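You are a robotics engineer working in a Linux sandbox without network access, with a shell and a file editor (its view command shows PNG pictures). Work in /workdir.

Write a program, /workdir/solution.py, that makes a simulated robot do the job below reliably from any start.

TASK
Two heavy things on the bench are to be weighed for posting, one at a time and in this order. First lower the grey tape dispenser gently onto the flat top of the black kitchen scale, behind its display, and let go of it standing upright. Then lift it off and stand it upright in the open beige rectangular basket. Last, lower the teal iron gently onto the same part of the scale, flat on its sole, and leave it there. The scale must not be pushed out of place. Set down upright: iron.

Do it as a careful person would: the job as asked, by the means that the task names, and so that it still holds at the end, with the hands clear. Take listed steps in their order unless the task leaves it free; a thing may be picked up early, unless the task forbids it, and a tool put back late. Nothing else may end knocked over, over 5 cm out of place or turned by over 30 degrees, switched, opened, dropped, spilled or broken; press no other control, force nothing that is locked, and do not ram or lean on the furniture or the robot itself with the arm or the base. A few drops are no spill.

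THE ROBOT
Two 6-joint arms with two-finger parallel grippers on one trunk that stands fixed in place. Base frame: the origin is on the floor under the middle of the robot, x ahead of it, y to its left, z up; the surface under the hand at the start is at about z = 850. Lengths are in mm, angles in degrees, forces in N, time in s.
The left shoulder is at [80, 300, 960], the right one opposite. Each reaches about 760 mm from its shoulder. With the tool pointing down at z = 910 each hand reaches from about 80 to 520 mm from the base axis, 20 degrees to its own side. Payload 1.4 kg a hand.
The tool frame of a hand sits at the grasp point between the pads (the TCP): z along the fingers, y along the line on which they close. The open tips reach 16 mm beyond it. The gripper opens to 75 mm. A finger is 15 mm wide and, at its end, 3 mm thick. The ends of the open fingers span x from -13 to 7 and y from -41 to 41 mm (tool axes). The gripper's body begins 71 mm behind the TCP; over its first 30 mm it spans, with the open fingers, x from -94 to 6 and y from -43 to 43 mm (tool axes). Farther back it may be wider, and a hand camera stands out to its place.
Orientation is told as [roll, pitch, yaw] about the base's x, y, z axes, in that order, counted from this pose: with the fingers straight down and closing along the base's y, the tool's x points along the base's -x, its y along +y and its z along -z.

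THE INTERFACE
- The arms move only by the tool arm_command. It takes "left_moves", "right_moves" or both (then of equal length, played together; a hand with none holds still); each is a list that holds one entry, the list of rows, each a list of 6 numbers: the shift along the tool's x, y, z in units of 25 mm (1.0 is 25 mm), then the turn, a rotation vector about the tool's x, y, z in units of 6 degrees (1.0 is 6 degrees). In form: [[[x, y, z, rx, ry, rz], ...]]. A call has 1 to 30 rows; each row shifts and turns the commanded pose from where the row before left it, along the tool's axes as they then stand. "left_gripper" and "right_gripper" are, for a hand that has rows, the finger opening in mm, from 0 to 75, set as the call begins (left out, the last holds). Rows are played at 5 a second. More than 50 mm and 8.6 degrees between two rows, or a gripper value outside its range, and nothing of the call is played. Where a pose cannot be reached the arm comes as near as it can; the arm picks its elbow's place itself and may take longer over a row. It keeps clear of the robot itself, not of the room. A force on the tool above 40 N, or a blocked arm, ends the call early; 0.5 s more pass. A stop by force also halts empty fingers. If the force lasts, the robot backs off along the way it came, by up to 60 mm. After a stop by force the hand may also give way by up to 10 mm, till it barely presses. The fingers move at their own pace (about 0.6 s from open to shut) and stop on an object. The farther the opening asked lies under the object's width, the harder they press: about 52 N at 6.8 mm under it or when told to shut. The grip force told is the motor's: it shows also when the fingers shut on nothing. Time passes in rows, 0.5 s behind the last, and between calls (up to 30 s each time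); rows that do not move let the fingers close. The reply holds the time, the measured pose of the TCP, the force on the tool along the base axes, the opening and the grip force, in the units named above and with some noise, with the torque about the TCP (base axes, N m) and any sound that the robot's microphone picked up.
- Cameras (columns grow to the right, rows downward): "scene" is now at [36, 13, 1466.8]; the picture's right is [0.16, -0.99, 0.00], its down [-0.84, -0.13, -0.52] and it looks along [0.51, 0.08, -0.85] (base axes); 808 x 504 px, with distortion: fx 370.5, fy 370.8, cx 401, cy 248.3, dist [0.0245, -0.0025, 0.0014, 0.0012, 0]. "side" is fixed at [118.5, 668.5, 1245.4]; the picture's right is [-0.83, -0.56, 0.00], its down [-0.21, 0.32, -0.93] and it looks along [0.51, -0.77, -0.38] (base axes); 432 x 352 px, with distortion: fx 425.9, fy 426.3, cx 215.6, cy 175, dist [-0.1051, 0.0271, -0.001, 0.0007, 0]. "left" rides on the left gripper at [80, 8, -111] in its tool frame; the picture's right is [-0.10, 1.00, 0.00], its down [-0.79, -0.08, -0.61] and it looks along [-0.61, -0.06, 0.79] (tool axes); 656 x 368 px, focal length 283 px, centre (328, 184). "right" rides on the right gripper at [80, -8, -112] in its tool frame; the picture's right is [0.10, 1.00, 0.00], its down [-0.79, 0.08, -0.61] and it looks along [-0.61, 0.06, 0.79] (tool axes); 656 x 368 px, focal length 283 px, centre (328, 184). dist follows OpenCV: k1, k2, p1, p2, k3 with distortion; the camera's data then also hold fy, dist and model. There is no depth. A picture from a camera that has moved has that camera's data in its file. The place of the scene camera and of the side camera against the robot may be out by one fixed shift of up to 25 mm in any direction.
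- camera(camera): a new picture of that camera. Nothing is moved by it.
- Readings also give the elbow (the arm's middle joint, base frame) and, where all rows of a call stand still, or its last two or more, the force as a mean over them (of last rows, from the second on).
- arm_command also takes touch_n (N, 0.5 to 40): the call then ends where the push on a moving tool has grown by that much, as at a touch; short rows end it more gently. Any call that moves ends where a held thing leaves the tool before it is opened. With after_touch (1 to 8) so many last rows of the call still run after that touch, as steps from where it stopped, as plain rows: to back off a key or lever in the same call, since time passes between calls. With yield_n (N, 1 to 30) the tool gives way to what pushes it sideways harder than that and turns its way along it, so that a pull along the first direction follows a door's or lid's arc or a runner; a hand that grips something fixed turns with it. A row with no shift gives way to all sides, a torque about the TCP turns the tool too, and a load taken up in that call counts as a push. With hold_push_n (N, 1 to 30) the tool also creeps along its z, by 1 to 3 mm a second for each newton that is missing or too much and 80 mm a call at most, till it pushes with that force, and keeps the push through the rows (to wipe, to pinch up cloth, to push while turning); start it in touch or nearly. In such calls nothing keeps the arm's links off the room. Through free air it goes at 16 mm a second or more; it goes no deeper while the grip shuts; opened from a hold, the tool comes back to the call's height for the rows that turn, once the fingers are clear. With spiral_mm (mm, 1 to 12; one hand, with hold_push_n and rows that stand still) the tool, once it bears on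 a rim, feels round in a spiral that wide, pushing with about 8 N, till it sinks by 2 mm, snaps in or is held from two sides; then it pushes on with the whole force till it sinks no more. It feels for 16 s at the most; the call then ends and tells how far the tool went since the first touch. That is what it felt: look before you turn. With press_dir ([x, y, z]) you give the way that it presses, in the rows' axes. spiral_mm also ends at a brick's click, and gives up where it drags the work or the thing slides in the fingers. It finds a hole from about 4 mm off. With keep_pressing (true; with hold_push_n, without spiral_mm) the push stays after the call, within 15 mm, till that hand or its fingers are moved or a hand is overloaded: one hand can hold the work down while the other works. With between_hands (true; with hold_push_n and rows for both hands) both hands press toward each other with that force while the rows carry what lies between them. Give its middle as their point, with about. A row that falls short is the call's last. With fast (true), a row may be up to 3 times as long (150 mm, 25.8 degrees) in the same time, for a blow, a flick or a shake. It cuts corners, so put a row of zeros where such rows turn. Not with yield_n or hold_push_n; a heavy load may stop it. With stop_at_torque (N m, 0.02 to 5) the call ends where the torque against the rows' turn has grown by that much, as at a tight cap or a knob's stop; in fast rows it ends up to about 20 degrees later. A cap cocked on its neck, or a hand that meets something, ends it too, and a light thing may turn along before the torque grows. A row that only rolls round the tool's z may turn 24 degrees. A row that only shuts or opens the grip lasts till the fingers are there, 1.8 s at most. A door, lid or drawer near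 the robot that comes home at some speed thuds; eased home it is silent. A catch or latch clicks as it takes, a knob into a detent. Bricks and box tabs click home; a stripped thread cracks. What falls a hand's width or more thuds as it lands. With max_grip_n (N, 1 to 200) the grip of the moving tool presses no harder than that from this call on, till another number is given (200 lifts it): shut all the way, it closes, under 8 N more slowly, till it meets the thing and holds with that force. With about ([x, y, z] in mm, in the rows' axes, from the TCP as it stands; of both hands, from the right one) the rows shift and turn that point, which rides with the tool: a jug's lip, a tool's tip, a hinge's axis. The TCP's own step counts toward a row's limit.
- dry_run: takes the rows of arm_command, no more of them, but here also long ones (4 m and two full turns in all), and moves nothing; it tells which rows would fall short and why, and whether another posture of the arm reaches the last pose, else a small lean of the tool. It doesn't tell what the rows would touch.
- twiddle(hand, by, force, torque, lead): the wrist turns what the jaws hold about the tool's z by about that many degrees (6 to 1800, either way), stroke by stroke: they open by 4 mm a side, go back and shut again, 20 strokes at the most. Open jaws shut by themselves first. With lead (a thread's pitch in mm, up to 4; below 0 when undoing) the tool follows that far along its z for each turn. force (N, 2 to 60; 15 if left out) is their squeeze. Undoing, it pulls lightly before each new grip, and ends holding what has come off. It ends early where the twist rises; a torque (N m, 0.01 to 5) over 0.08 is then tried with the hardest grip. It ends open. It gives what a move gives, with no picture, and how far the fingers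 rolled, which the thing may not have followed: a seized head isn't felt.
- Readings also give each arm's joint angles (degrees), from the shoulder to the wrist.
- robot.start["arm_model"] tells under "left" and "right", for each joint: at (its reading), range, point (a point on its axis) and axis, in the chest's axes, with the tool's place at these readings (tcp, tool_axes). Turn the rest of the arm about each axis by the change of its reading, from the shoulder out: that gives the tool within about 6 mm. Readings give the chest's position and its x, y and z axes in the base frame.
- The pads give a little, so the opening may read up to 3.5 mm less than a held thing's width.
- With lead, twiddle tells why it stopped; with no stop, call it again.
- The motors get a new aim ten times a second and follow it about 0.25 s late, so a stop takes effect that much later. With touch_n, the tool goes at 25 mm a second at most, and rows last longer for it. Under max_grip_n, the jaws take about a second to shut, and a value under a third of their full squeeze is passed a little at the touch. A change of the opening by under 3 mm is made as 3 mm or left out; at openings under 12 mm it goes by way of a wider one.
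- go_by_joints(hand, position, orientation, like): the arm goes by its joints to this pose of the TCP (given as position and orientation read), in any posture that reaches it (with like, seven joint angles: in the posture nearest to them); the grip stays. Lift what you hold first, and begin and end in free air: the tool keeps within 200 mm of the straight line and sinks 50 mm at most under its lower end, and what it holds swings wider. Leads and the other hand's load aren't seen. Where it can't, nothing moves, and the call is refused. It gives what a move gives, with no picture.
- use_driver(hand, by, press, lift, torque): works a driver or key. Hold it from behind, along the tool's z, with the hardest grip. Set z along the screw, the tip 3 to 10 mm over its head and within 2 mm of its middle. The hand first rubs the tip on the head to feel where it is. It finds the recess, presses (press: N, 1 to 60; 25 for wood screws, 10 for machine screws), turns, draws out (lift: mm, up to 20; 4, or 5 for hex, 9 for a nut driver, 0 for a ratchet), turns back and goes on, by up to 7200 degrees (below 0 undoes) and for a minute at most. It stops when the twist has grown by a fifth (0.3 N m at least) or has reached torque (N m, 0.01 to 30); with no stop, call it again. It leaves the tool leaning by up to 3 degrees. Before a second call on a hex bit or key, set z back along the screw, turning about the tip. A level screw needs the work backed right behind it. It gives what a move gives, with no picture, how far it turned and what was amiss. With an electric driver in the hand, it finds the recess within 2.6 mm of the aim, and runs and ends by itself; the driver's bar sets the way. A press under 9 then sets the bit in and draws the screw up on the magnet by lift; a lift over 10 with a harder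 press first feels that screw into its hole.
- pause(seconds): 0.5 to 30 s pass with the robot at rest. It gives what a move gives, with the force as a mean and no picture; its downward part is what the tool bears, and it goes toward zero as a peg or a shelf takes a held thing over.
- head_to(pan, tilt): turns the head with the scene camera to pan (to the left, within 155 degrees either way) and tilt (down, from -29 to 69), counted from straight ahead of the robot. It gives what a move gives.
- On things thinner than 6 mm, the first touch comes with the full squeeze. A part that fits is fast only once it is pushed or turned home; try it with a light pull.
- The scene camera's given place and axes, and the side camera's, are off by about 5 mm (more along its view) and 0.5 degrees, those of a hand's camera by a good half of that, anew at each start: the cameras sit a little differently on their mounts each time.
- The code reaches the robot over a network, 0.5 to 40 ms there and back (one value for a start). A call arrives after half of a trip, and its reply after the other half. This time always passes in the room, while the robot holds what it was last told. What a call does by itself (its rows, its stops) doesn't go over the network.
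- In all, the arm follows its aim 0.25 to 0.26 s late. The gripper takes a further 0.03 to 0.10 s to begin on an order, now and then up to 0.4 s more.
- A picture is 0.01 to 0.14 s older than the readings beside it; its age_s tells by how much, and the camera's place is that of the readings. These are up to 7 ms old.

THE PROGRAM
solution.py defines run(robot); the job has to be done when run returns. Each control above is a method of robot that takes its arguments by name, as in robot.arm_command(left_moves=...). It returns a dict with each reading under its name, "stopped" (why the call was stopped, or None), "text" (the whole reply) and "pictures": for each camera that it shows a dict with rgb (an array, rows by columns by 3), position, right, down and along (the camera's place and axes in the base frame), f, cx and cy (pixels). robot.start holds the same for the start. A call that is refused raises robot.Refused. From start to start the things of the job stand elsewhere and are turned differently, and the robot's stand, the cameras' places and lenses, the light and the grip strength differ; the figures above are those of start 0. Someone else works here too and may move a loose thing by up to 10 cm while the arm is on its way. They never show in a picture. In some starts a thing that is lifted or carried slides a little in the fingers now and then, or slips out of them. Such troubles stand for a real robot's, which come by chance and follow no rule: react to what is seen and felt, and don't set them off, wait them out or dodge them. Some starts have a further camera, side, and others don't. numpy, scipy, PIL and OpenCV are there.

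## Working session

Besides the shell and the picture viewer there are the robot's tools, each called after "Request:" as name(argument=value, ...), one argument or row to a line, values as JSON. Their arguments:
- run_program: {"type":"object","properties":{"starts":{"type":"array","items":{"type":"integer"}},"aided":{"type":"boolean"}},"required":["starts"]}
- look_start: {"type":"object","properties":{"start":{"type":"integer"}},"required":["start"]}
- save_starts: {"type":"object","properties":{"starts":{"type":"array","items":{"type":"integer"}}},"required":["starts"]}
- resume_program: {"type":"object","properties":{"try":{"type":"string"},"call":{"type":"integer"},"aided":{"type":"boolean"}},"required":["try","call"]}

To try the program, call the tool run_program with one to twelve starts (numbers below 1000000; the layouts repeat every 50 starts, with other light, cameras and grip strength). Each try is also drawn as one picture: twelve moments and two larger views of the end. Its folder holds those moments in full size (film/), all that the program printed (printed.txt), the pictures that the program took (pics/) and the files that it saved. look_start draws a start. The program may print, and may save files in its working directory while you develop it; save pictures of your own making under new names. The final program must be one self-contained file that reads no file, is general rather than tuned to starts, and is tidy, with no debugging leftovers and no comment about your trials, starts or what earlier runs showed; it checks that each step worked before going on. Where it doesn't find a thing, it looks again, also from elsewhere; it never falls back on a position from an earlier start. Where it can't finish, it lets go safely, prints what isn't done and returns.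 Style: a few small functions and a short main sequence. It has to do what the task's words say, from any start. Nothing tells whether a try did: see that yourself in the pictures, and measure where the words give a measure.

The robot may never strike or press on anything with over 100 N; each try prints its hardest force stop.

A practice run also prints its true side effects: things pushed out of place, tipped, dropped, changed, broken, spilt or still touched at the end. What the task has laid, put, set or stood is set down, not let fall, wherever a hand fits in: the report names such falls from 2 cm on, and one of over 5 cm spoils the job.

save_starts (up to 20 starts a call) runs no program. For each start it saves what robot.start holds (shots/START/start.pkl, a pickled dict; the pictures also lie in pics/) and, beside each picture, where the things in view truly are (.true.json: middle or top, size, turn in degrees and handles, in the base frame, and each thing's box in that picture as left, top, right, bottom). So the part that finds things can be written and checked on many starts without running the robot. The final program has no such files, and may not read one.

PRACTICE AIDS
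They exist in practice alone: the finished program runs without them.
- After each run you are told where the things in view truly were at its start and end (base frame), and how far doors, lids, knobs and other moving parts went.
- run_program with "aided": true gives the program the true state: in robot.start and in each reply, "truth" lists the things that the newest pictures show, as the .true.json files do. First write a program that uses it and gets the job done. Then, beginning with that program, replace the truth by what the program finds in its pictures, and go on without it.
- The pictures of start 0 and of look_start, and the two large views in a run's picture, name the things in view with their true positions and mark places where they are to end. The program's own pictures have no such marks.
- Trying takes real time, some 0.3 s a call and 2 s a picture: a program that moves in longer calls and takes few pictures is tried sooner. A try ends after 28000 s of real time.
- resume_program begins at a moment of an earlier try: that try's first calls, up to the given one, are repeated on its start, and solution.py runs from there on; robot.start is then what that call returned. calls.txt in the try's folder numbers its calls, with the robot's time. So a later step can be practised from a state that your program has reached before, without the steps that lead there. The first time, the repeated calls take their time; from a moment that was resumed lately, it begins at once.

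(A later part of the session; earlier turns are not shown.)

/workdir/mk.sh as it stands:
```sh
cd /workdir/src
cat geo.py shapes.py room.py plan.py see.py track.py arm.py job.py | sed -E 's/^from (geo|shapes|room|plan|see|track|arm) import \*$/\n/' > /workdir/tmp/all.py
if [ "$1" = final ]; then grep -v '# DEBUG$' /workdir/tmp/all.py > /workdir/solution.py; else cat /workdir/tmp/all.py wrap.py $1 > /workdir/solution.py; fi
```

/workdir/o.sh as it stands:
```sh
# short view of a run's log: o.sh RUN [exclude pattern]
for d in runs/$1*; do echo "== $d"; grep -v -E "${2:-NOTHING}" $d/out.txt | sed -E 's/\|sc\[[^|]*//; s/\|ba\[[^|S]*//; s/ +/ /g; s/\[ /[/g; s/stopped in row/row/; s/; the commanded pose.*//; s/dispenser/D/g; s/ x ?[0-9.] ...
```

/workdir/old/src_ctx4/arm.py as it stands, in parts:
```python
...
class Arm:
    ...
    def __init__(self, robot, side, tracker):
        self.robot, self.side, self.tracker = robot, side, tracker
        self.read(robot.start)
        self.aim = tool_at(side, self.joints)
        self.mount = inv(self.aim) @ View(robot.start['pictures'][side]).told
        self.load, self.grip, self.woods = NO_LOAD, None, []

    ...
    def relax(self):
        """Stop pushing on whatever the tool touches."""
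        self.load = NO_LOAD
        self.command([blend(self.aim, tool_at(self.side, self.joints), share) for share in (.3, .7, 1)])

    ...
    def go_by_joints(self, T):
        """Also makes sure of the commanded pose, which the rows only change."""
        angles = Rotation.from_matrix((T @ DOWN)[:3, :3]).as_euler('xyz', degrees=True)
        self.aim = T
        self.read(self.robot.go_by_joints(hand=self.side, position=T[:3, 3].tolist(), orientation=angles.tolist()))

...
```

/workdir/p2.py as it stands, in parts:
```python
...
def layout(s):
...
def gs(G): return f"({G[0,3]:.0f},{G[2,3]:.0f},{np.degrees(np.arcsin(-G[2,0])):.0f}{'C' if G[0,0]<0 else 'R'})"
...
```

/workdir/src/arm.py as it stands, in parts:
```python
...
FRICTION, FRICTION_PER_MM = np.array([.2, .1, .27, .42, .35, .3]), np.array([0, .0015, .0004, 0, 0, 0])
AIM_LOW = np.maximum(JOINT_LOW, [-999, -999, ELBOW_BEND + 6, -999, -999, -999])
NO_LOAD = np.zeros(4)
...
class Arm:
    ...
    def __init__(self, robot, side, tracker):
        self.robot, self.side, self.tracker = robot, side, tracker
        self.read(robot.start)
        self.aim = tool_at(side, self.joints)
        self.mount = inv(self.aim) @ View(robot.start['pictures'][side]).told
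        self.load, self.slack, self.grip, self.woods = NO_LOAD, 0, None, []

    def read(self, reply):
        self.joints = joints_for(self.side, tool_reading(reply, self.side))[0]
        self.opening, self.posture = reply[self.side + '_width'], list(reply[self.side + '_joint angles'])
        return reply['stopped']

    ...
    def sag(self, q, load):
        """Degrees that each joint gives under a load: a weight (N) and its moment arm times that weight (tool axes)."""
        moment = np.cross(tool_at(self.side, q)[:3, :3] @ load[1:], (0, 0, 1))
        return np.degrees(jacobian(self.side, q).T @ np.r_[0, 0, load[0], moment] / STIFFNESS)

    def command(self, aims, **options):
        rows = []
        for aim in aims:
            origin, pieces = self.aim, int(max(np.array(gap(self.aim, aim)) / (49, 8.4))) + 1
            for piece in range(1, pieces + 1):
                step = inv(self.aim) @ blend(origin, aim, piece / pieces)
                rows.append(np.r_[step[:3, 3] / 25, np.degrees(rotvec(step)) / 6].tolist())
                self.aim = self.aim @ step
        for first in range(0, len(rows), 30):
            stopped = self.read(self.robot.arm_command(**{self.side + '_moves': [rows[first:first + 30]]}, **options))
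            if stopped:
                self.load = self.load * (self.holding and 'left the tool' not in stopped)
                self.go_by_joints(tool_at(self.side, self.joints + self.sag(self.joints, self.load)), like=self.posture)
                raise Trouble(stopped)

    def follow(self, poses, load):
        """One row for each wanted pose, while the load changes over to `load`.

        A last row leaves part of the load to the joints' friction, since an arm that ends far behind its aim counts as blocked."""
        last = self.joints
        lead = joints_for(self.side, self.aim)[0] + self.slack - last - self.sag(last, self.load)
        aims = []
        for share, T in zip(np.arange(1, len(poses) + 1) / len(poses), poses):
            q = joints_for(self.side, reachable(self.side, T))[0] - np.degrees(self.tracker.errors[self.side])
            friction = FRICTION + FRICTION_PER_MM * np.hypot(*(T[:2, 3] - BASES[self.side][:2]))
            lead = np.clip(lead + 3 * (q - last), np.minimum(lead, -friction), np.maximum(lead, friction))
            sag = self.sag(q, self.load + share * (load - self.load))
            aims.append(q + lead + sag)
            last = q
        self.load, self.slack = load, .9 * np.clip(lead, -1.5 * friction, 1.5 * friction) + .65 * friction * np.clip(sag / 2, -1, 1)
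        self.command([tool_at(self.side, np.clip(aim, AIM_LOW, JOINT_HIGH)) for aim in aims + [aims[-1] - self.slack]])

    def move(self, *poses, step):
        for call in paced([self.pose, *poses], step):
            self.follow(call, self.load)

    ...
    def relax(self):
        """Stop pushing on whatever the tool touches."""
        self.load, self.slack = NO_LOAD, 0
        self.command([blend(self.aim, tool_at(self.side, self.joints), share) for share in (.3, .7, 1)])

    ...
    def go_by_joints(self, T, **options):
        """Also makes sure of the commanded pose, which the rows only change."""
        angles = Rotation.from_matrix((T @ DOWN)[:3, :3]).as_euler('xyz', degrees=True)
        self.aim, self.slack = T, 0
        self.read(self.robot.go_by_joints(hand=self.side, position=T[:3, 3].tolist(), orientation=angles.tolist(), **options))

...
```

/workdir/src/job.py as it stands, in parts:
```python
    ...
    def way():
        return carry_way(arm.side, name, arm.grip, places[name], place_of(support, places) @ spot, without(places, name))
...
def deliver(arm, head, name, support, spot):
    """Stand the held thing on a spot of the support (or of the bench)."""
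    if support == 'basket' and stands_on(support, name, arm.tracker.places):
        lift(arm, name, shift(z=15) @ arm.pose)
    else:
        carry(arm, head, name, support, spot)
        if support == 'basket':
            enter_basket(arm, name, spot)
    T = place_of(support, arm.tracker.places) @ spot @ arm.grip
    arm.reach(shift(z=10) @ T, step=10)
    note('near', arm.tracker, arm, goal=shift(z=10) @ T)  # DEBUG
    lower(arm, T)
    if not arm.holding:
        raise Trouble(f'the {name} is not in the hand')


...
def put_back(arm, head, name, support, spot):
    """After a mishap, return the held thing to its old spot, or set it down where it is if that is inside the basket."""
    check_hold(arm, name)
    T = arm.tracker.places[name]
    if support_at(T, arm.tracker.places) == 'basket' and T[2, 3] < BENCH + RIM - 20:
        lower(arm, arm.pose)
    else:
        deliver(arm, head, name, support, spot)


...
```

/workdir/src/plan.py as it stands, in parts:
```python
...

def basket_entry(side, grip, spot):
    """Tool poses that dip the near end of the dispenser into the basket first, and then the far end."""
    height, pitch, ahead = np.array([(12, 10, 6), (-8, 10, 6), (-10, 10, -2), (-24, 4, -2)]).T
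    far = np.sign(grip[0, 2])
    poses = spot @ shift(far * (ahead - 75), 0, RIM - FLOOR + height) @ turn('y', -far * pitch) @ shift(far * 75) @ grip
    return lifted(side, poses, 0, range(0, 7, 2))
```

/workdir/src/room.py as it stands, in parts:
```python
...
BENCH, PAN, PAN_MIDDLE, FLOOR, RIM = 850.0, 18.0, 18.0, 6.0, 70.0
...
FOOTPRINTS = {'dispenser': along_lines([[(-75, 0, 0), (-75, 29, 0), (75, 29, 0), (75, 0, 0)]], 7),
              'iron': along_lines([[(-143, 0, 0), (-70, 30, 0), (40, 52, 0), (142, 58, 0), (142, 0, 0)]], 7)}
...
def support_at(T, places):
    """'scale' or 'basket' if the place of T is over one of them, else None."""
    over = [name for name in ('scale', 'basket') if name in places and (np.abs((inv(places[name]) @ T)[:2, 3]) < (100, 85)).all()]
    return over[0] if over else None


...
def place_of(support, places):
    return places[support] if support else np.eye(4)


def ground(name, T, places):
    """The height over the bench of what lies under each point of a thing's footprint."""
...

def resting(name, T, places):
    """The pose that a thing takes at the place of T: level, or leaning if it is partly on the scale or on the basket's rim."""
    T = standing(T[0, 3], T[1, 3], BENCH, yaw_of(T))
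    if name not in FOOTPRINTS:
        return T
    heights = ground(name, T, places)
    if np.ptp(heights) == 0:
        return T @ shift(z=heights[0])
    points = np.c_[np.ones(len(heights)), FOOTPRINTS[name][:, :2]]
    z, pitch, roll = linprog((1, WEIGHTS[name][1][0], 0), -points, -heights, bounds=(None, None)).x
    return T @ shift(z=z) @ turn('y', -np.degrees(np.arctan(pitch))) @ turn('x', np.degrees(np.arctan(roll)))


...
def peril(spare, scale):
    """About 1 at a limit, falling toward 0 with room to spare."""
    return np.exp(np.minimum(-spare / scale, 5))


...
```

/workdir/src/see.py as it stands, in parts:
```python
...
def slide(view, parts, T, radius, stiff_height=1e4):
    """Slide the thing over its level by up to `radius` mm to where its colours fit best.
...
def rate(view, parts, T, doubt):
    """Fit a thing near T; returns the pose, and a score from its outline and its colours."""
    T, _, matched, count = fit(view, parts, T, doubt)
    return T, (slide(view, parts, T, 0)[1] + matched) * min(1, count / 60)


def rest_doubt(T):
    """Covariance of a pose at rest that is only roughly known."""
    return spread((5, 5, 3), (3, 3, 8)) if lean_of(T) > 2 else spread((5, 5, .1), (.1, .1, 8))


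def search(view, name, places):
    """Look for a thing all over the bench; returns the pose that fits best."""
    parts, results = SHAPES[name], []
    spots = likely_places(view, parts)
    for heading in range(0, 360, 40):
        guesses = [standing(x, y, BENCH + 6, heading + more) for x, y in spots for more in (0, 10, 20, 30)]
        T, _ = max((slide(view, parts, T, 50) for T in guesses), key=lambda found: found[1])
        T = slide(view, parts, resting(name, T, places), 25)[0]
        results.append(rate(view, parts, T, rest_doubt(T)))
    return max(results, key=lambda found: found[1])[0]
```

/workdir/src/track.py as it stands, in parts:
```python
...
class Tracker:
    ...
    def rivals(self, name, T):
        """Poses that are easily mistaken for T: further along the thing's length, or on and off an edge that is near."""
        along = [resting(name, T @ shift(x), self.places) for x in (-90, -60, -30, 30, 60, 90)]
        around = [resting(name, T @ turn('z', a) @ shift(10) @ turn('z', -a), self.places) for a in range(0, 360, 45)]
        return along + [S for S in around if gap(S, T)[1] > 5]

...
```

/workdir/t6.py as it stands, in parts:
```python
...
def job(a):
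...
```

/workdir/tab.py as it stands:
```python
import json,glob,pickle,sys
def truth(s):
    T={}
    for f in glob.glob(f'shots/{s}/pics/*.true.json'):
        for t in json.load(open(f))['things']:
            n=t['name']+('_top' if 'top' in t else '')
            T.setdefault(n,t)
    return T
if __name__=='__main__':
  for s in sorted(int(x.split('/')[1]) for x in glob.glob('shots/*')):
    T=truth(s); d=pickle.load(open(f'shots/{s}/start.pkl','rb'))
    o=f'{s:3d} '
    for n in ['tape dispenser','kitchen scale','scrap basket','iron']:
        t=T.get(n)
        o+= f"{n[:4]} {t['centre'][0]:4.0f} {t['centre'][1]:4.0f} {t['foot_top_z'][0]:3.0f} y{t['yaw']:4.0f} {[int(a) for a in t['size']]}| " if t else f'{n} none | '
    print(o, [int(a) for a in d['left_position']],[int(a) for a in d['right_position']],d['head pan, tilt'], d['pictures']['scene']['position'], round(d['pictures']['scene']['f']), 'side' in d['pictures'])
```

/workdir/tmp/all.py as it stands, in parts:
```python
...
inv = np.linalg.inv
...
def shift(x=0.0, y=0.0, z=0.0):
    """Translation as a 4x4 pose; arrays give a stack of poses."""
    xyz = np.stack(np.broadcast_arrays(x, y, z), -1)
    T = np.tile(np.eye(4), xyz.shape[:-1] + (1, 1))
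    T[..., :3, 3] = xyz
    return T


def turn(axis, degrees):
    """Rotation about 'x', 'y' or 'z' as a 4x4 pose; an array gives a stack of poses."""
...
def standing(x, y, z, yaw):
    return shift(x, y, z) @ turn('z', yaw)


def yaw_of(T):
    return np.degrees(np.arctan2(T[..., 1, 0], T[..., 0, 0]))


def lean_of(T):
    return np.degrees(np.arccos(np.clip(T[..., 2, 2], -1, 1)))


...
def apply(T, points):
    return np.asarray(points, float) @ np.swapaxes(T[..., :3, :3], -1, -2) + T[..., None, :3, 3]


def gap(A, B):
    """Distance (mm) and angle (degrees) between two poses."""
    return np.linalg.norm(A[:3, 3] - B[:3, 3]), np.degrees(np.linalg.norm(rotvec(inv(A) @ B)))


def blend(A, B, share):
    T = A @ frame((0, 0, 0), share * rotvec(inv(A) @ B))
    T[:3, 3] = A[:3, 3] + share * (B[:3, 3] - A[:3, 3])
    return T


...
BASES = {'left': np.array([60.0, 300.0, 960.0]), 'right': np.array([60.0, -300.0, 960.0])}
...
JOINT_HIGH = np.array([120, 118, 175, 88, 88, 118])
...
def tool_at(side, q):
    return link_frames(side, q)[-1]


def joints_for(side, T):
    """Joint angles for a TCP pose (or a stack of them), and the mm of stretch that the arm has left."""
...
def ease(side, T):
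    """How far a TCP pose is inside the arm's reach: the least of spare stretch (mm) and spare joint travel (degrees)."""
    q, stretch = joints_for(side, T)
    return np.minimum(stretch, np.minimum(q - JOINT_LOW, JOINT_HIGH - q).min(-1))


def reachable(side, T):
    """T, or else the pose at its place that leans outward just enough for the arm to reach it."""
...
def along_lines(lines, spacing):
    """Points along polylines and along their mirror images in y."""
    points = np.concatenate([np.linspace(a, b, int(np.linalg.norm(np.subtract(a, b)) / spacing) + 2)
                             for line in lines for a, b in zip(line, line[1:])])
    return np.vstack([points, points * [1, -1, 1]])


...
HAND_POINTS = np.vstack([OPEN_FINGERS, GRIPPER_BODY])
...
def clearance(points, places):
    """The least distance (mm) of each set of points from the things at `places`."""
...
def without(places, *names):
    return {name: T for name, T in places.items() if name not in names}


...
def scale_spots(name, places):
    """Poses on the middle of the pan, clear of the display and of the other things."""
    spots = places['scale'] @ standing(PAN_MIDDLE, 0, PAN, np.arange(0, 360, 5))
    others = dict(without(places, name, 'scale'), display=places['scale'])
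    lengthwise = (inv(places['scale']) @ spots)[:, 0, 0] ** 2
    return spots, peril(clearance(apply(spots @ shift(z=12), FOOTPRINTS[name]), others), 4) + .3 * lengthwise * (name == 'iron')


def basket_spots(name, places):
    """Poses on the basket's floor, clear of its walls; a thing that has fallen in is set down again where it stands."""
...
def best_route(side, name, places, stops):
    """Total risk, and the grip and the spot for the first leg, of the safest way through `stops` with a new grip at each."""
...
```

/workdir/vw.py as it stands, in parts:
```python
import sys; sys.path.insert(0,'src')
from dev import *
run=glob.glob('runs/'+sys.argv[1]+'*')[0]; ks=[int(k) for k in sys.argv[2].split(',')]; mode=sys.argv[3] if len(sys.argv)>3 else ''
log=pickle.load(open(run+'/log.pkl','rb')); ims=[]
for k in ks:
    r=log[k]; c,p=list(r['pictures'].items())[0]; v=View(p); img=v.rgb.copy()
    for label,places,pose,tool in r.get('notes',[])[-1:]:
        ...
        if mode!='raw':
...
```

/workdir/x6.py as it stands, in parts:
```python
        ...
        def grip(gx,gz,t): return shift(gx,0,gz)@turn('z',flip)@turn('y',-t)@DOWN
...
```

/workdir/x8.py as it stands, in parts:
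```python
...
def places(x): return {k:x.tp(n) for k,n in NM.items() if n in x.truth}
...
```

View /workdir/tmp/v.png

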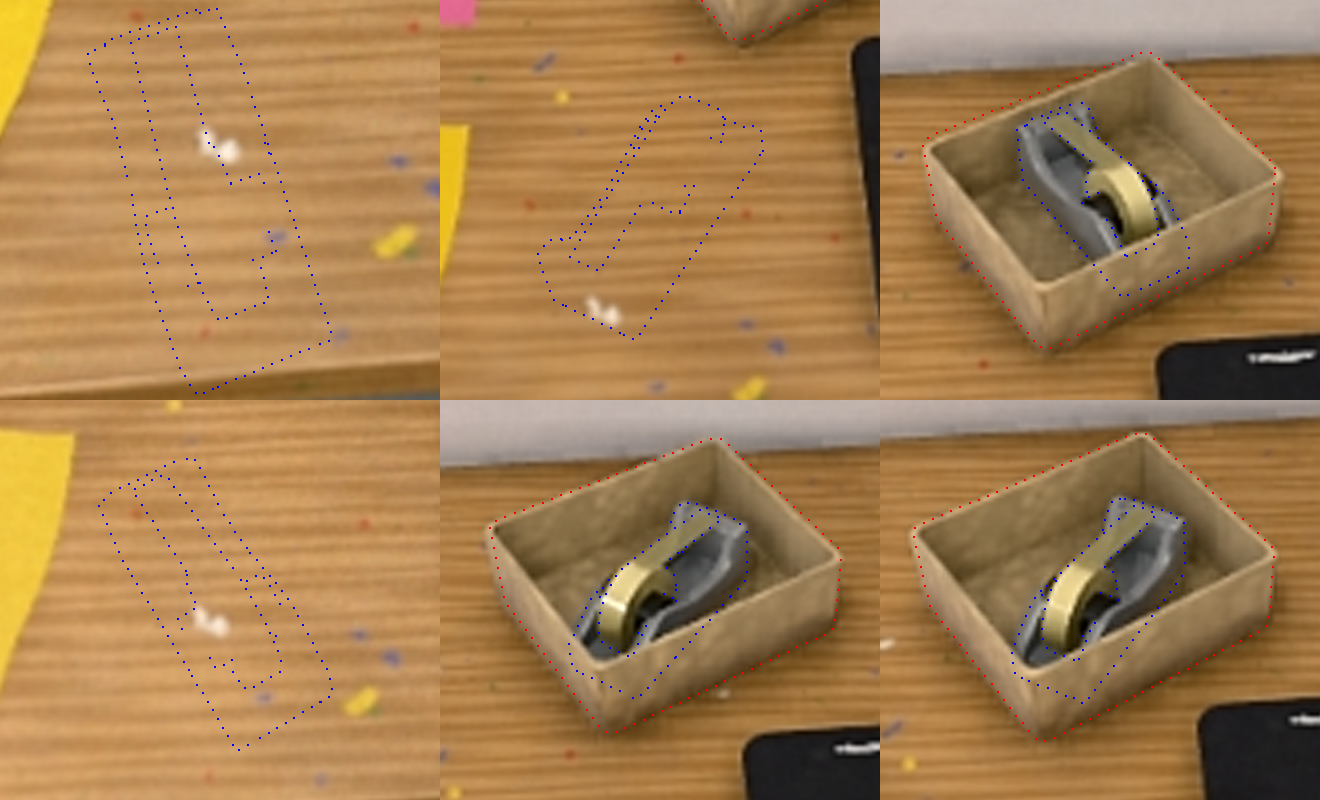

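```bash
cd /workdir && cp -r src old/src_ctx6a && python - <<'E'
def sub(p,*pairs):
    s=open(p).read()
    for a,b in pairs:
        assert a in s,(p,a)
        s=s.replace(a,b)
    open(p,'w').write(s)
def between(p,a,b):
    s=open(p).read(); return s[s.index(a):s.index(b)] if b else s[s.index(a):]
sub('src/arm.py',
 (between('src/arm.py',"    def follow(self, poses, load):","    def move(self, *poses, step):"),'''    def follow(self, poses, load):
        """One row for each wanted pose, while the load changes over to `load`."""
        last = self.joints
        lead = joints_for(self.side, self.aim)[0] - last - self.sag(last, self.load)
        aims = []
        for share, T in zip(np.arange(1, len(poses) + 1) / len(poses), poses):
            q = joints_for(self.side, reachable(self.side, T))[0] - np.degrees(self.tracker.errors[self.side])
            friction = FRICTION + FRICTION_PER_MM * np.hypot(*(T[:2, 3] - BASES[self.side][:2]))
            lead = np.clip(lead + 3 * (q - last), np.minimum(lead, -friction), np.maximum(lead, friction))
            aims.append(q + lead + self.sag(q, self.load + share * (load - self.load)))
            last = q
        self.load = load
        self.command([tool_at(self.side, np.clip(aim, AIM_LOW, JOINT_HIGH)) for aim in aims])

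'''),
 ("self.load, self.slack, self.grip, self.woods = NO_LOAD, 0, None, []","self.load, self.grip, self.woods = NO_LOAD, None, []"),
 ("self.load, self.slack = NO_LOAD, 0","self.load = NO_LOAD"),
 ("self.aim, self.slack = T, 0","self.aim = T"),
 ('''    def command(self, aims, **options):
        rows = []''','''    def command(self, aims, **options):
        """The rows are short, but sent as `fast`: otherwise the sag of a stretched, loaded arm is taken for a blockage."""
        rows = []'''),
 ("[rows[first:first + 30]]}, **options))","[rows[first:first + 30]]}, fast=True, **options))"))
sub('src/room.py',
 ('''    return np.exp(np.minimum(-spare / scale, 5))''','''    return np.exp(np.minimum(-spare / scale, 3)) * np.maximum(1, -spare / scale - 2)'''),
 ('''def resting(name, T, places):
    """The pose that a thing takes at the place of T: level, or leaning if it is partly on the scale or on the basket's rim."""
    T = standing(T[0, 3], T[1, 3], BENCH, yaw_of(T))
    if name not in FOOTPRINTS:
        return T
    heights = ground(name, T, places)
    if np.ptp(heights) == 0:
        return T @ shift(z=heights[0])
''','''def in_basket(T, places):
    return support_at(T, places) == 'basket' and T[2, 3] < BENCH + FLOOR + 20


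def resting(name, T, places):
    """The pose that a thing sinks to from T: level, or leaning if it is partly on the scale or on the basket's rim."""
    inside = in_basket(T, places)
    T = standing(T[0, 3], T[1, 3], BENCH, yaw_of(T))
    if name not in FOOTPRINTS:
        return T
    heights = np.array([FLOOR]) if inside else ground(name, T, places)
    if np.ptp(heights) == 0:
        return T @ shift(z=heights[0])
'''))
sub('src/see.py',
 ('''        T = slide(view, parts, resting(name, T, places), 25)[0]
        results.append(rate(view, parts, T, rest_doubt(T)))
''','''        for height in (0, RIM) if support_at(T, places) == 'basket' else (0,):
            rest = slide(view, parts, resting(name, shift(z=height) @ T, places), 25 + height / 2)[0]
            results.append(rate(view, parts, rest, rest_doubt(rest)))
'''))
sub('src/track.py',
 ('''        around = [resting(name, T @ turn('z', a) @ shift(10) @ turn('z', -a), self.places) for a in range(0, 360, 45)]
        return along + [S for S in around if gap(S, T)[1] > 5]''',
  '''        around = [resting(name, shift(10 * np.cos(a), 10 * np.sin(a)) @ T, self.places) for a in np.arange(8) * np.pi / 4]
        around += [resting(name, shift(z=z) @ T, self.places) for z in (-RIM, RIM)]
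        return along + [S for S in around if gap(S, T)[1] > 5]'''))
sub('src/plan.py',
 (between('src/plan.py',"def basket_entry(",None),'''def drawn_in(side, T):
    """The tool pose T, moved toward the shoulder as far as the arm needs to reach it."""
    x, y, _ = T[:3, 3] - BASES[side]
    return shift(*np.array([x, y]) / np.hypot(x, y) * np.clip(joints_for(side, T)[1] - 4, -30, 0)) @ T


def basket_entry(side, grip, spot):
    """Tool poses that dip the near end of the dispenser into the basket first, and then the far end.

    The farther the basket, the steeper the dip; one that is just out of reach is drawn along a little by the near end."""
    far = np.sign(grip[0, 2])

    def dipped(height, ahead, pitch):
        return spot @ shift(far * (ahead - 75), 0, RIM - FLOOR + height) @ turn('y', -far * pitch) @ shift(far * 75) @ grip
    steep = next((pitch for pitch in range(10, 26, 2) if ease(side, dipped(12, 10, pitch)) > 4), 26)
    pull = drawn_in(side, spot @ grip) @ inv(spot @ grip)
    return [dipped(12, 10, steep), dipped(-10, 10, steep), pull @ dipped(-13, 0, .9 * steep), pull @ dipped(-30, -1, steep - 7 - (steep - 10) / 2)]
'''))
sub('src/job.py',
 ("    T = place_of(support, arm.tracker.places) @ spot @ arm.grip\n","    T = drawn_in(arm.side, place_of(support, arm.tracker.places) @ spot @ arm.grip)\n"),
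 ("    if support_at(T, arm.tracker.places) == 'basket' and T[2, 3] < BENCH + RIM - 20:","    if in_basket(shift(z=-25) @ arm.tracker.places[name], arm.tracker.places):"),
 ("    T = arm.tracker.places[name]\n    if in_basket","    if in_basket"))
E
export OMP_NUM_THREADS=1 OPENBLAS_NUM_THREADS=1; python t6.py 027_start1:65 027_start12:122,189 027_start16:125 025_start12:94,283; cat b2.py
```

```text
027_start1 65 [True, True, True] ('dispenser', -0.97, 1.05, np.True_, array([374.,  36.])) local [-13.5  13.8   6. ] lean 0 ba [780.1  87.6 850. ] true [774.0, 86.0, 885.0] di [763.3  97.2 855.9] true [758.0, 95.0, 892.0]
027_start12 122 [True, True, True] ('dispenser', -0.95, 1.06, np.True_, array([271., 119.])) local [2.7 8.9 6. ] lean 0 ba [710.4 -35.6 850. ] true [696.0, -40.0, 885.0] di [701.3 -37.4 856. ] true [693.0, -39.0, 892.0]
027_start12 189 [True, True, True] ('dispenser', 1.0, 1.06, False, array([4., 1.])) local [1.2 3.7 6. ] lean 0 ba [706.7 -37.1 850. ] true [694.0, -40.0, 885.0] di [702.9 -37.8 856. ] true [696.0, -40.0, 892.0]
027_start16 125 [True, True, True] ('dispenser', -0.98, 0.95, np.True_, array([286.,   2.])) local [-18.9  34.    6. ] lean 0 ba [749.9  47.3 849.9] true [735.0, 41.0, 885.0] di [712.3  57.4 856. ] true [703.0, 55.0, 892.0]
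025_start12 94 [True, True, True] ('dispenser', -0.95, 1.0, np.True_, array([260., 175.])) local [13.  14.4  6. ] lean 0 ba [714.4 -21.8 850. ] true [706.0, -22.0, 885.0] di [695.6 -17.1 856. ] true [688.0, -19.0, 892.0]
025_start12 283 [True, True, True] ('dispenser', 0.29, 1.13, np.True_, array([30.,  3.])) local [ 5.7 16.8  6. ] lean 0 ba [684.  -2. 850.] true [677.0, -4.0, 885.0] di [666.6  -5.5 856. ] true [660.0, -8.0, 892.0]
import sys,time; sys.path.insert(0,'src')
from p2 import *
for s in range(20):
    P=layout(s); h='left'; n='dispenser'; o=f'{s:2d}'
    st=[('scale',*scale_spots(n,P)),('basket',*basket_spots(n,P))]
    def leg(h,n,stops):
        a=best_route(h,n,P,stops); r=a[0]; t0=time.time(); w=carry_way(h,n,a[1],P[n],a[2],without(P,n)); t=time.time()-t0
        B=w@inv(a[1]); o=f' | z{B[0,2,3]-850:.0f},{B[:,2,3].mean()-850:.0f},{B[-1,2,3]-850:.0f} lean{lean_of(B).max():.0f} e{ease(h,w).min():.0f} sw{wrap(np.diff(yaw_of(B))).sum():.0f} r{r:.2f} {gs(a[1])}'
        for b in ():
            S=standoff(h,P[n]@a[1],b,P); D=inv(P[n]@a[1])@S; o+=f' so{np.linalg.norm(D[:3,3]):.0f}/{gap(D,np.eye(4))[1]:.0f}/{clearance(apply(S,HAND_POINTS),P):.0f}'
        P[n]=a[2]; return o
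    o+=leg(h,n,st); o+=leg(h,n,st[1:]); o+=leg('right','iron',[('scale',*scale_spots('iron',P))]); print(o)
```

```bash
cd /workdir && export OMP_NUM_THREADS=1 OPENBLAS_NUM_THREADS=1; cat p2.py | head -20; cat > b3.py <<'E'
import sys,time; sys.path.insert(0,'src')
from p2 import *
from multiprocessing import Pool
BODY=along_lines([[(-74,0,0),(-74,28,0),(74,28,0),(74,0,0)],[(-74,28,0),(-74,28,55),(-74,0,55)],[(74,28,0),(74,28,25),(74,0,25)]],5)
def job(a):
    s,dx=a
    P=layout(s); P['basket']=shift(dx)@P['basket']; n='dispenser'
    st=[('scale',*scale_spots(n,P)),('basket',*basket_spots(n,P))]
    R={h:best_route(h,n,P,st) for h in BASES}; h=min(R,key=lambda h:R[h][0]); r0=R[h][0]; P[n]=R[h][2]
    R={h:best_route(h,n,P,st[1:]) for h in BASES}; h=min(R,key=lambda h:R[h][0]); r,g,spot=R[h]
    E=basket_entry(h,g,spot); T=drawn_in(h,spot@g); pull=T@inv(spot@g); way=E+[shift(z=10)@T,T]
    o=f'{s:2d}{dx:+3d} D{np.hypot(*(P["basket"][:2,3]-BASES[h][:2])):.0f} {h[0]} r{r0:6.2f}/{r:6.2f} {gs(g)} pitch{lean_of(E[0]@inv(g)):.0f} pull{np.linalg.norm(pull[:3,3]):3.0f} ease'+' '.join(f'{ease(h,X):3.0f}' for X in way)
    cl=[];hc=[];cam=[]
    for i,(A,B) in enumerate(zip(way,way[1:])):
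        X=np.array([blend(A,B,t) for t in np.linspace(0,1,6)]); Bk={'basket':pull@P['basket'] if i>1 else P['basket']}
        cl.append(clearance(apply(X@inv(g),BODY),Bk).min()); hc.append(clearance(apply(X,HAND_POINTS),dict(without(P,n),**Bk)).min()); cam.append(apply(X,HAND_POINTS)[...,2].min()-850)
    return o+' room'+' '.join(f'{c:3.0f}' for c in cl)+f' hand{min(hc):3.0f} low{min(cam):3.0f}'
if __name__=='__main__':
    with Pool(2) as Pl: print('\n'.join(Pl.map(job,[(s,0) for s in range(20)]+[(1,12),(16,12),(16,25)],1)))
E
python b3.py
```

```text
import sys,time; sys.path.insert(0,'src')
from plan import *
from tab import truth
np.set_printoptions(precision=1,suppress=True,linewidth=200)
EXTRA={16:(810,94,-141),2:None}
def layout(s):
    t=truth(s); P={}
    for k,n in {'dispenser':'tape dispenser','scale':'kitchen scale','basket':'scrap basket','iron':'iron'}.items():
        if n in t: c=t[n]['centre']; P[k]=standing(c[0],c[1],850,t[n]['yaw']+90*(k=='scale'))
    if s==16: P['basket']=standing(810,94,850,-141)
    if s==2:
        import pickle
        for r in pickle.load(open('runs/005_start2/log.pkl','rb')):
            for x in r.get('truth',[]):
                if x['name']=='scrap basket' and 'centre' in x: P['basket']=standing(*x['centre'][:2],850,x['yaw'])
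    return P
def gs(G): return f"({G[0,3]:.0f},{G[2,3]:.0f},{np.degrees(np.arcsin(-G[2,0])):.0f}{'C' if G[0,0]<0 else 'R'})"
if __name__=='__main__':
  for s in range(20):
    P=layout(s); t0=time.time(); h='left'; n='dispenser'
 0 +0 D668 l r  0.14/  0.13 (16,27,47R) pitch10 pull  0 ease 19  27  33  15   8  11 room 15  14  14  15  17 hand 13 low 17
 1 +0 D764 l r  0.93/  0.89 (34,67,66R) pitch10 pull  0 ease 19  25  32  13   6   8 room 13   6   5   6   8 hand  5 low 19
 2 +0 D669 l r  0.85/  0.67 (16,27,47R) pitch10 pull  0 ease 23  31  37  19  12  14 room 11   3   2   3   5 hand  6 low 17
 3 +0 D641 l r  0.33/  0.10 (16,27,47R) pitch10 pull  0 ease 49  57  64  45  39  42 room 16  15  16  18  20 hand 13 low 17
 4 +0 D680 l r  0.63/  0.58 (34,67,66R) pitch10 pull  0 ease 57  57  57  59  53  55 room 15  12  12  13  15 hand 11 low 19
 5 +0 D649 l r  0.61/  0.59 (34,67,66R) pitch10 pull  0 ease 31  31  31  29  25  28 room 15  12  12  13  15 hand 11 low 19
 6 +0 D721 l r  0.75/  0.73 (34,67,66R) pitch10 pull  0 ease 21  27  32  15   9  12 room 14  11  11  11  13 hand  6 low 19
 7 +0 D709 l r  0.75/  0.65 (34,67,66R) pitch10 pull  0 ease 19  25  30  14   8  10 room 15  12  12  13  15 hand 11 low 19
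 8 +0 D674 l r  0.58/  0.56 (34,67,66R) pitch10 pull  0 ease 22  29  31  16  13  15 room 15  14  14  15  17 hand 12 low 19
 9 +0 D693 l r  0.22/  0.22 (22,32,53R) pitch10 pull  0 ease 28  35  42  24  17  19 room 16  15  16  18  20 hand 11 low 19
10 +0 D663 l r  0.17/  0.12 (16,27,47R) pitch10 pull  0 ease 23  31  37  19  12  15 room 15  14  14  15  17 hand 13 low 17
11 +0 D634 l r  0.36/  0.32 (2,22,40C) pitch10 pull  0 ease 17  25  31  13   7  10 room 17   9   8   9  12 hand  6 low 11
12 +0 D705 r r  3.11/  1.67 (22,32,53R) pitch10 pull  0 ease 17  24  31  12   5   8 room 11   3   2   3   5 hand  1 low 19
13 +0 D678 l r  0.18/  0.13 (16,27,47R) pitch10 pull  0 ease 19  26  33  14   7  10 room 16  12  12  14  16 hand 13 low 17
14 +0 D677 l r  0.19/  0.17 (22,32,53R) pitch10 pull  0 ease 31  38  43  26  20  22 room 15  14  17  16  16 hand 13 low 19
15 +0 D705 l r 16.79/  0.84 (34,67,66R) pitch10 pull  0 ease 65  72  73  60  53  56 room 11   3   2   3   5 hand 11 low 19
16 +0 D778 l r 13.16/ 13.12 (34,67,66R) pitch12 pull 13 ease 11  16  34  13   2   4 room 10  -3   3   3   5 hand  6 low 19
17 +0 D718 l r  0.87/  0.83 (34,67,66R) pitch10 pull  0 ease 18  25  29  13   7  10 room 13   7   6   7   9 hand  6 low 19
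18 +0 D726 l r  0.62/  0.57 (34,67,66R) pitch10 pull  0 ease 25  31  36  19  13  15 room 15  12  12  14  16 hand 13 low 19
19 +0 D669 l r  0.12/  0.12 (16,27,47R) pitch10 pull  0 ease 21  28  34  16   9  12 room 16  15  16  18  20 hand 13 low 17
 1+12 D775 l r  1.53/  1.49 (34,67,66R) pitch10 pull  1 ease 14  20  28  10   2   4 room  9   1   1   2   4 hand  3 low 19
16+12 D789 l r137.09/137.05 (34,67,66R) pitch14 pull 24 ease  7  12  41  17   1   4 room 10  -3   2   3   5 hand  6 low 19
16+25 D802 l r297.46/297.42 (34,67,66R) pitch18 pull 30 ease  9  14  47  19  -4  -2 room  9  -3   1   2   5 hand  6 low 19
```

```bash
cd /workdir && sh mk.sh && sh o.sh 027_start12 'above|borne|relaxed|near|touch' | head -32; python vw.py 027_start12 $(grep -E "examine" runs/027_start12/out.txt | awk '{print $1}' | sed -n '2,5p' | paste -sd,)
```

```text
== runs/027_start12
 8 19.6 survey |ir[5 7 0]0 |di[3 13 0]0
PLAN turn 8.51 0.68 [2 0 22] 10
 10 34.4 examine D m0.72 n293 |di[7 0 0]-1 z850 t0
 review ('D', -0.44, 1.63, np.True_, array([77., 2]))
 12 38.4 examine D m0.69 n319 |di[6 0 2]-0 z850 t0
Trouble: the D is not where it was.
 20 55.6 survey |ir[9 -7 0]0 |di[6 -1 2]0
PLAN turn 4.51 3.77 [16 0 31] 53
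 22 66.0 examine D m0.33 n202 |di[3 0 2]1 z850 t0
 24 70.0 examine D m0.18 n243 |di[3 0 2]1 z850 t0
Trouble: the D is not where it was.
 33 92.2 survey |ir[8 -7 0]0 |di[4 -1 2]1
PLAN turn 3.75 3.37 [16 0 31] 53
 35 102.6 examine D m0.35 n199 |di[2 -1 2]1 z850 t0
 37 106.7 examine D m0.26 n261 |di[1 -2 2]0 z850 t0
 42 116.6 held D m0.47 n254 w58 grip[17.4 -0.5 28.4] rot[-0.6 0.9 0.2] seen sc0.6 ir0.3 |di[1 -2 0]0 z850 t0
 45 122.1 held D m0.45 n255 w58 grip[17.4 -0.5 28.2] rot[-0 0.1 -0 ] seen sc0.7 ir0.3 |di[2 -3 1]0 z896 t0
 46 129.0 over off[0.2 0.5 -1.4] [0.1 -0.1 -0.1]
 47 129.0 held D m0.27 n234 w58 grip[17.3 -0.5 37.2] rot[-0.1 0.3 0.1] seen ba0.3 |di[-2 0 -6]-1 z888 t2
 61 162.5 survey |ir[-3 -6 0]-0 |di[1 -2 0]-0
PLAN right D ['scale', 'basket'] 2.25 [2 0 22] 30 spot [18 0] -80
 63 172.9 examine D m0.66 n261 |di[1 -1 0]-0 z850 t0
 65 176.6 examine D m0.66 n347 |di[1 -1 0]-1 z850 t0
 70 186.6 held D m0.26 n345 w58 grip[2 -0.4 17.6] rot[0.3 0.1 0.1] seen ba0.0 |di[0 -1 0]-1 z850 t0
 73 193.0 held D m0.30 n357 w58 grip[1.7 -0.6 17.3] rot[-0.1 0.3 -0.1] seen ba0.4 |di[2 1 7]-1 z935 t4
 75 204.2 over off[-1.3 -0.8 -1 ] [-0.3 0.4 0.1]
 76 204.2 held D m0.47 n355 w58 grip[2.2 -0.5 17.3] rot[0 -0.1 -0 ] seen sc0.7 ir0.4 |di[-4 -8 2]-1 z897 t1
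 89 238.6 survey |ir[-6 -7 0]-0 |di[-2 -5 0]-1
 91 247.9 examine basket m0.50 n156 
 93 250.5 examine basket m0.56 n190 
PLAN right D ['basket'] 1.92 [22 0 32] 53 spot [-4 0] 90
```

View /workdir/tmp/v.png

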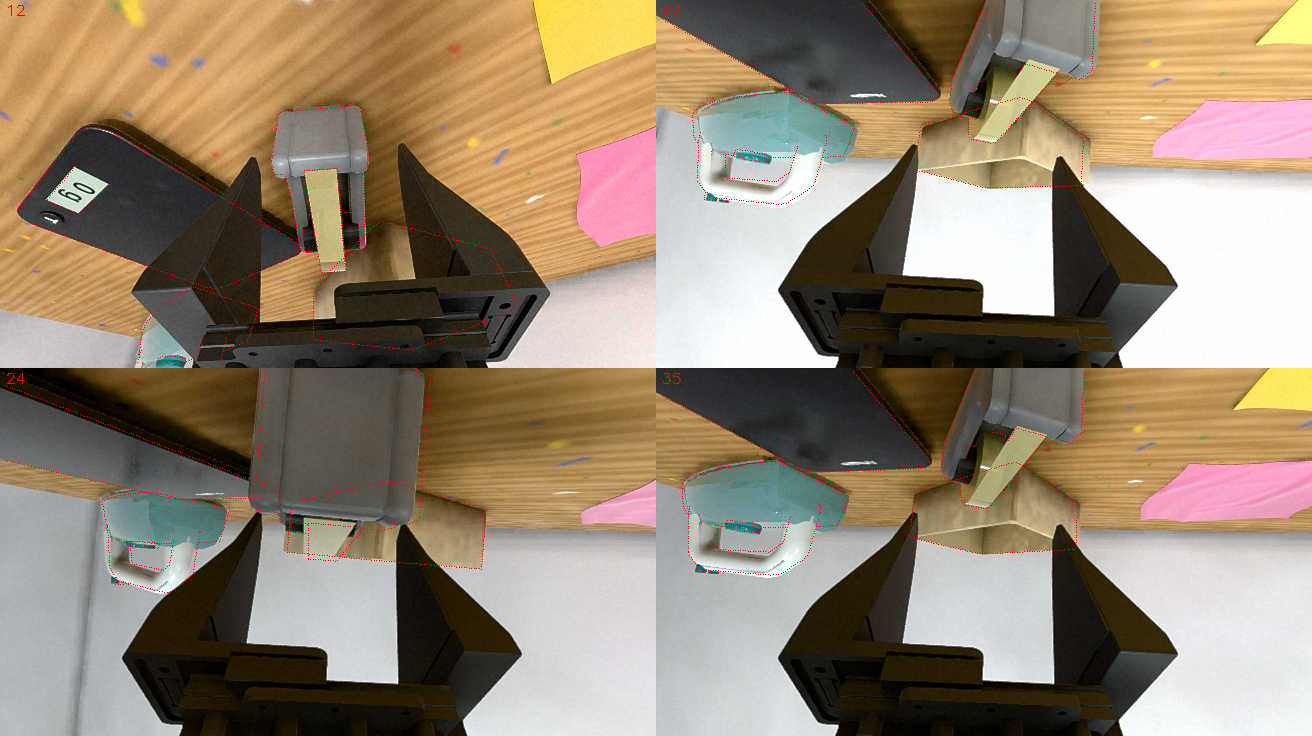

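```bash
cd /workdir; ls; wc -l src/*.py solution.py; cat mk.sh s.sh o.sh
```

```text
a1.py
a2.py
a3.py
a4.py
a5.py
a6.py
a7.py
a8.py
a9.py
b1.py
b2.py
b3.py
c1.py
c2.py
c3.py
c4.py
c5.py
calib.py
cstat.py
data.py
fr.py
fr2.py
hc.py
kin.py
lag.py
lag2.py
lag3.py
lag4.py
lg.py
lj.py
lj2.py
mk.sh
models.py
mont.py
o.sh
old
p1.py
p2.py
pics
runs
s.sh
shots
showc.py
solution.py
src
start0
t1.py
t2.py
t3.py
t4.py
t5.py
t6.py
tab.py
tmp
vis.py
vs.py
vw.py
x1.py
x2.py
x3.py
x4.py
x5.py
x6.py
x7.py
x8.py
xlib.py
   142 src/arm.py
    36 src/cal.py
    30 src/dev.py
   161 src/geo.py
   264 src/job.py
   133 src/plan.py
   103 src/room.py
   225 src/see.py
    78 src/shapes.py
   143 src/track.py
    48 src/wrap.py
    40 src/x9.py
    66 src/xarm.py
  1304 solution.py
  2773 total
cd /workdir/src
cat geo.py shapes.py room.py plan.py see.py track.py arm.py job.py | sed -E 's/^from (geo|shapes|room|plan|see|track|arm) import \*$/\n/' > /workdir/tmp/all.py
if [ "$1" = final ]; then grep -v '# DEBUG$' /workdir/tmp/all.py > /workdir/solution.py; else cat /workdir/tmp/all.py wrap.py $1 > /workdir/solution.py; fi
# very short view: plans, troubles, surveys
for d in runs/$1*; do echo "== $d"; grep -E "PLAN|Trouble|!!|SCALE|LEAN|END|Error|review|Traceback|not done|${2:-NOTHING}" $d/out.txt | sed -E 's/\|sc\[[^|]*//; s/ +/ /g; s/\[ /[/g; s/stopped in row/row/; s/; the commanded pose.*//; s/dispenser/D/g; s/ x ?[0-9.]+ d\[[^]]*\]//; s/\. / /g; s/\.\]/]/g' | cut -c1-130; done
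# short view of a run's log: o.sh RUN [exclude pattern]
for d in runs/$1*; do echo "== $d"; grep -v -E "${2:-NOTHING}" $d/out.txt | sed -E 's/\|sc\[[^|]*//; s/\|ba\[[^|S]*//; s/ +/ /g; s/\[ /[/g; s/stopped in row/row/; s/; the commanded pose.*//; s/dispenser/D/g; s/ x ?[0-9.]+ d\[[^]]*\]//; s/\. / /g; s/\.\]/]/g' | cut -c1-150; done
```

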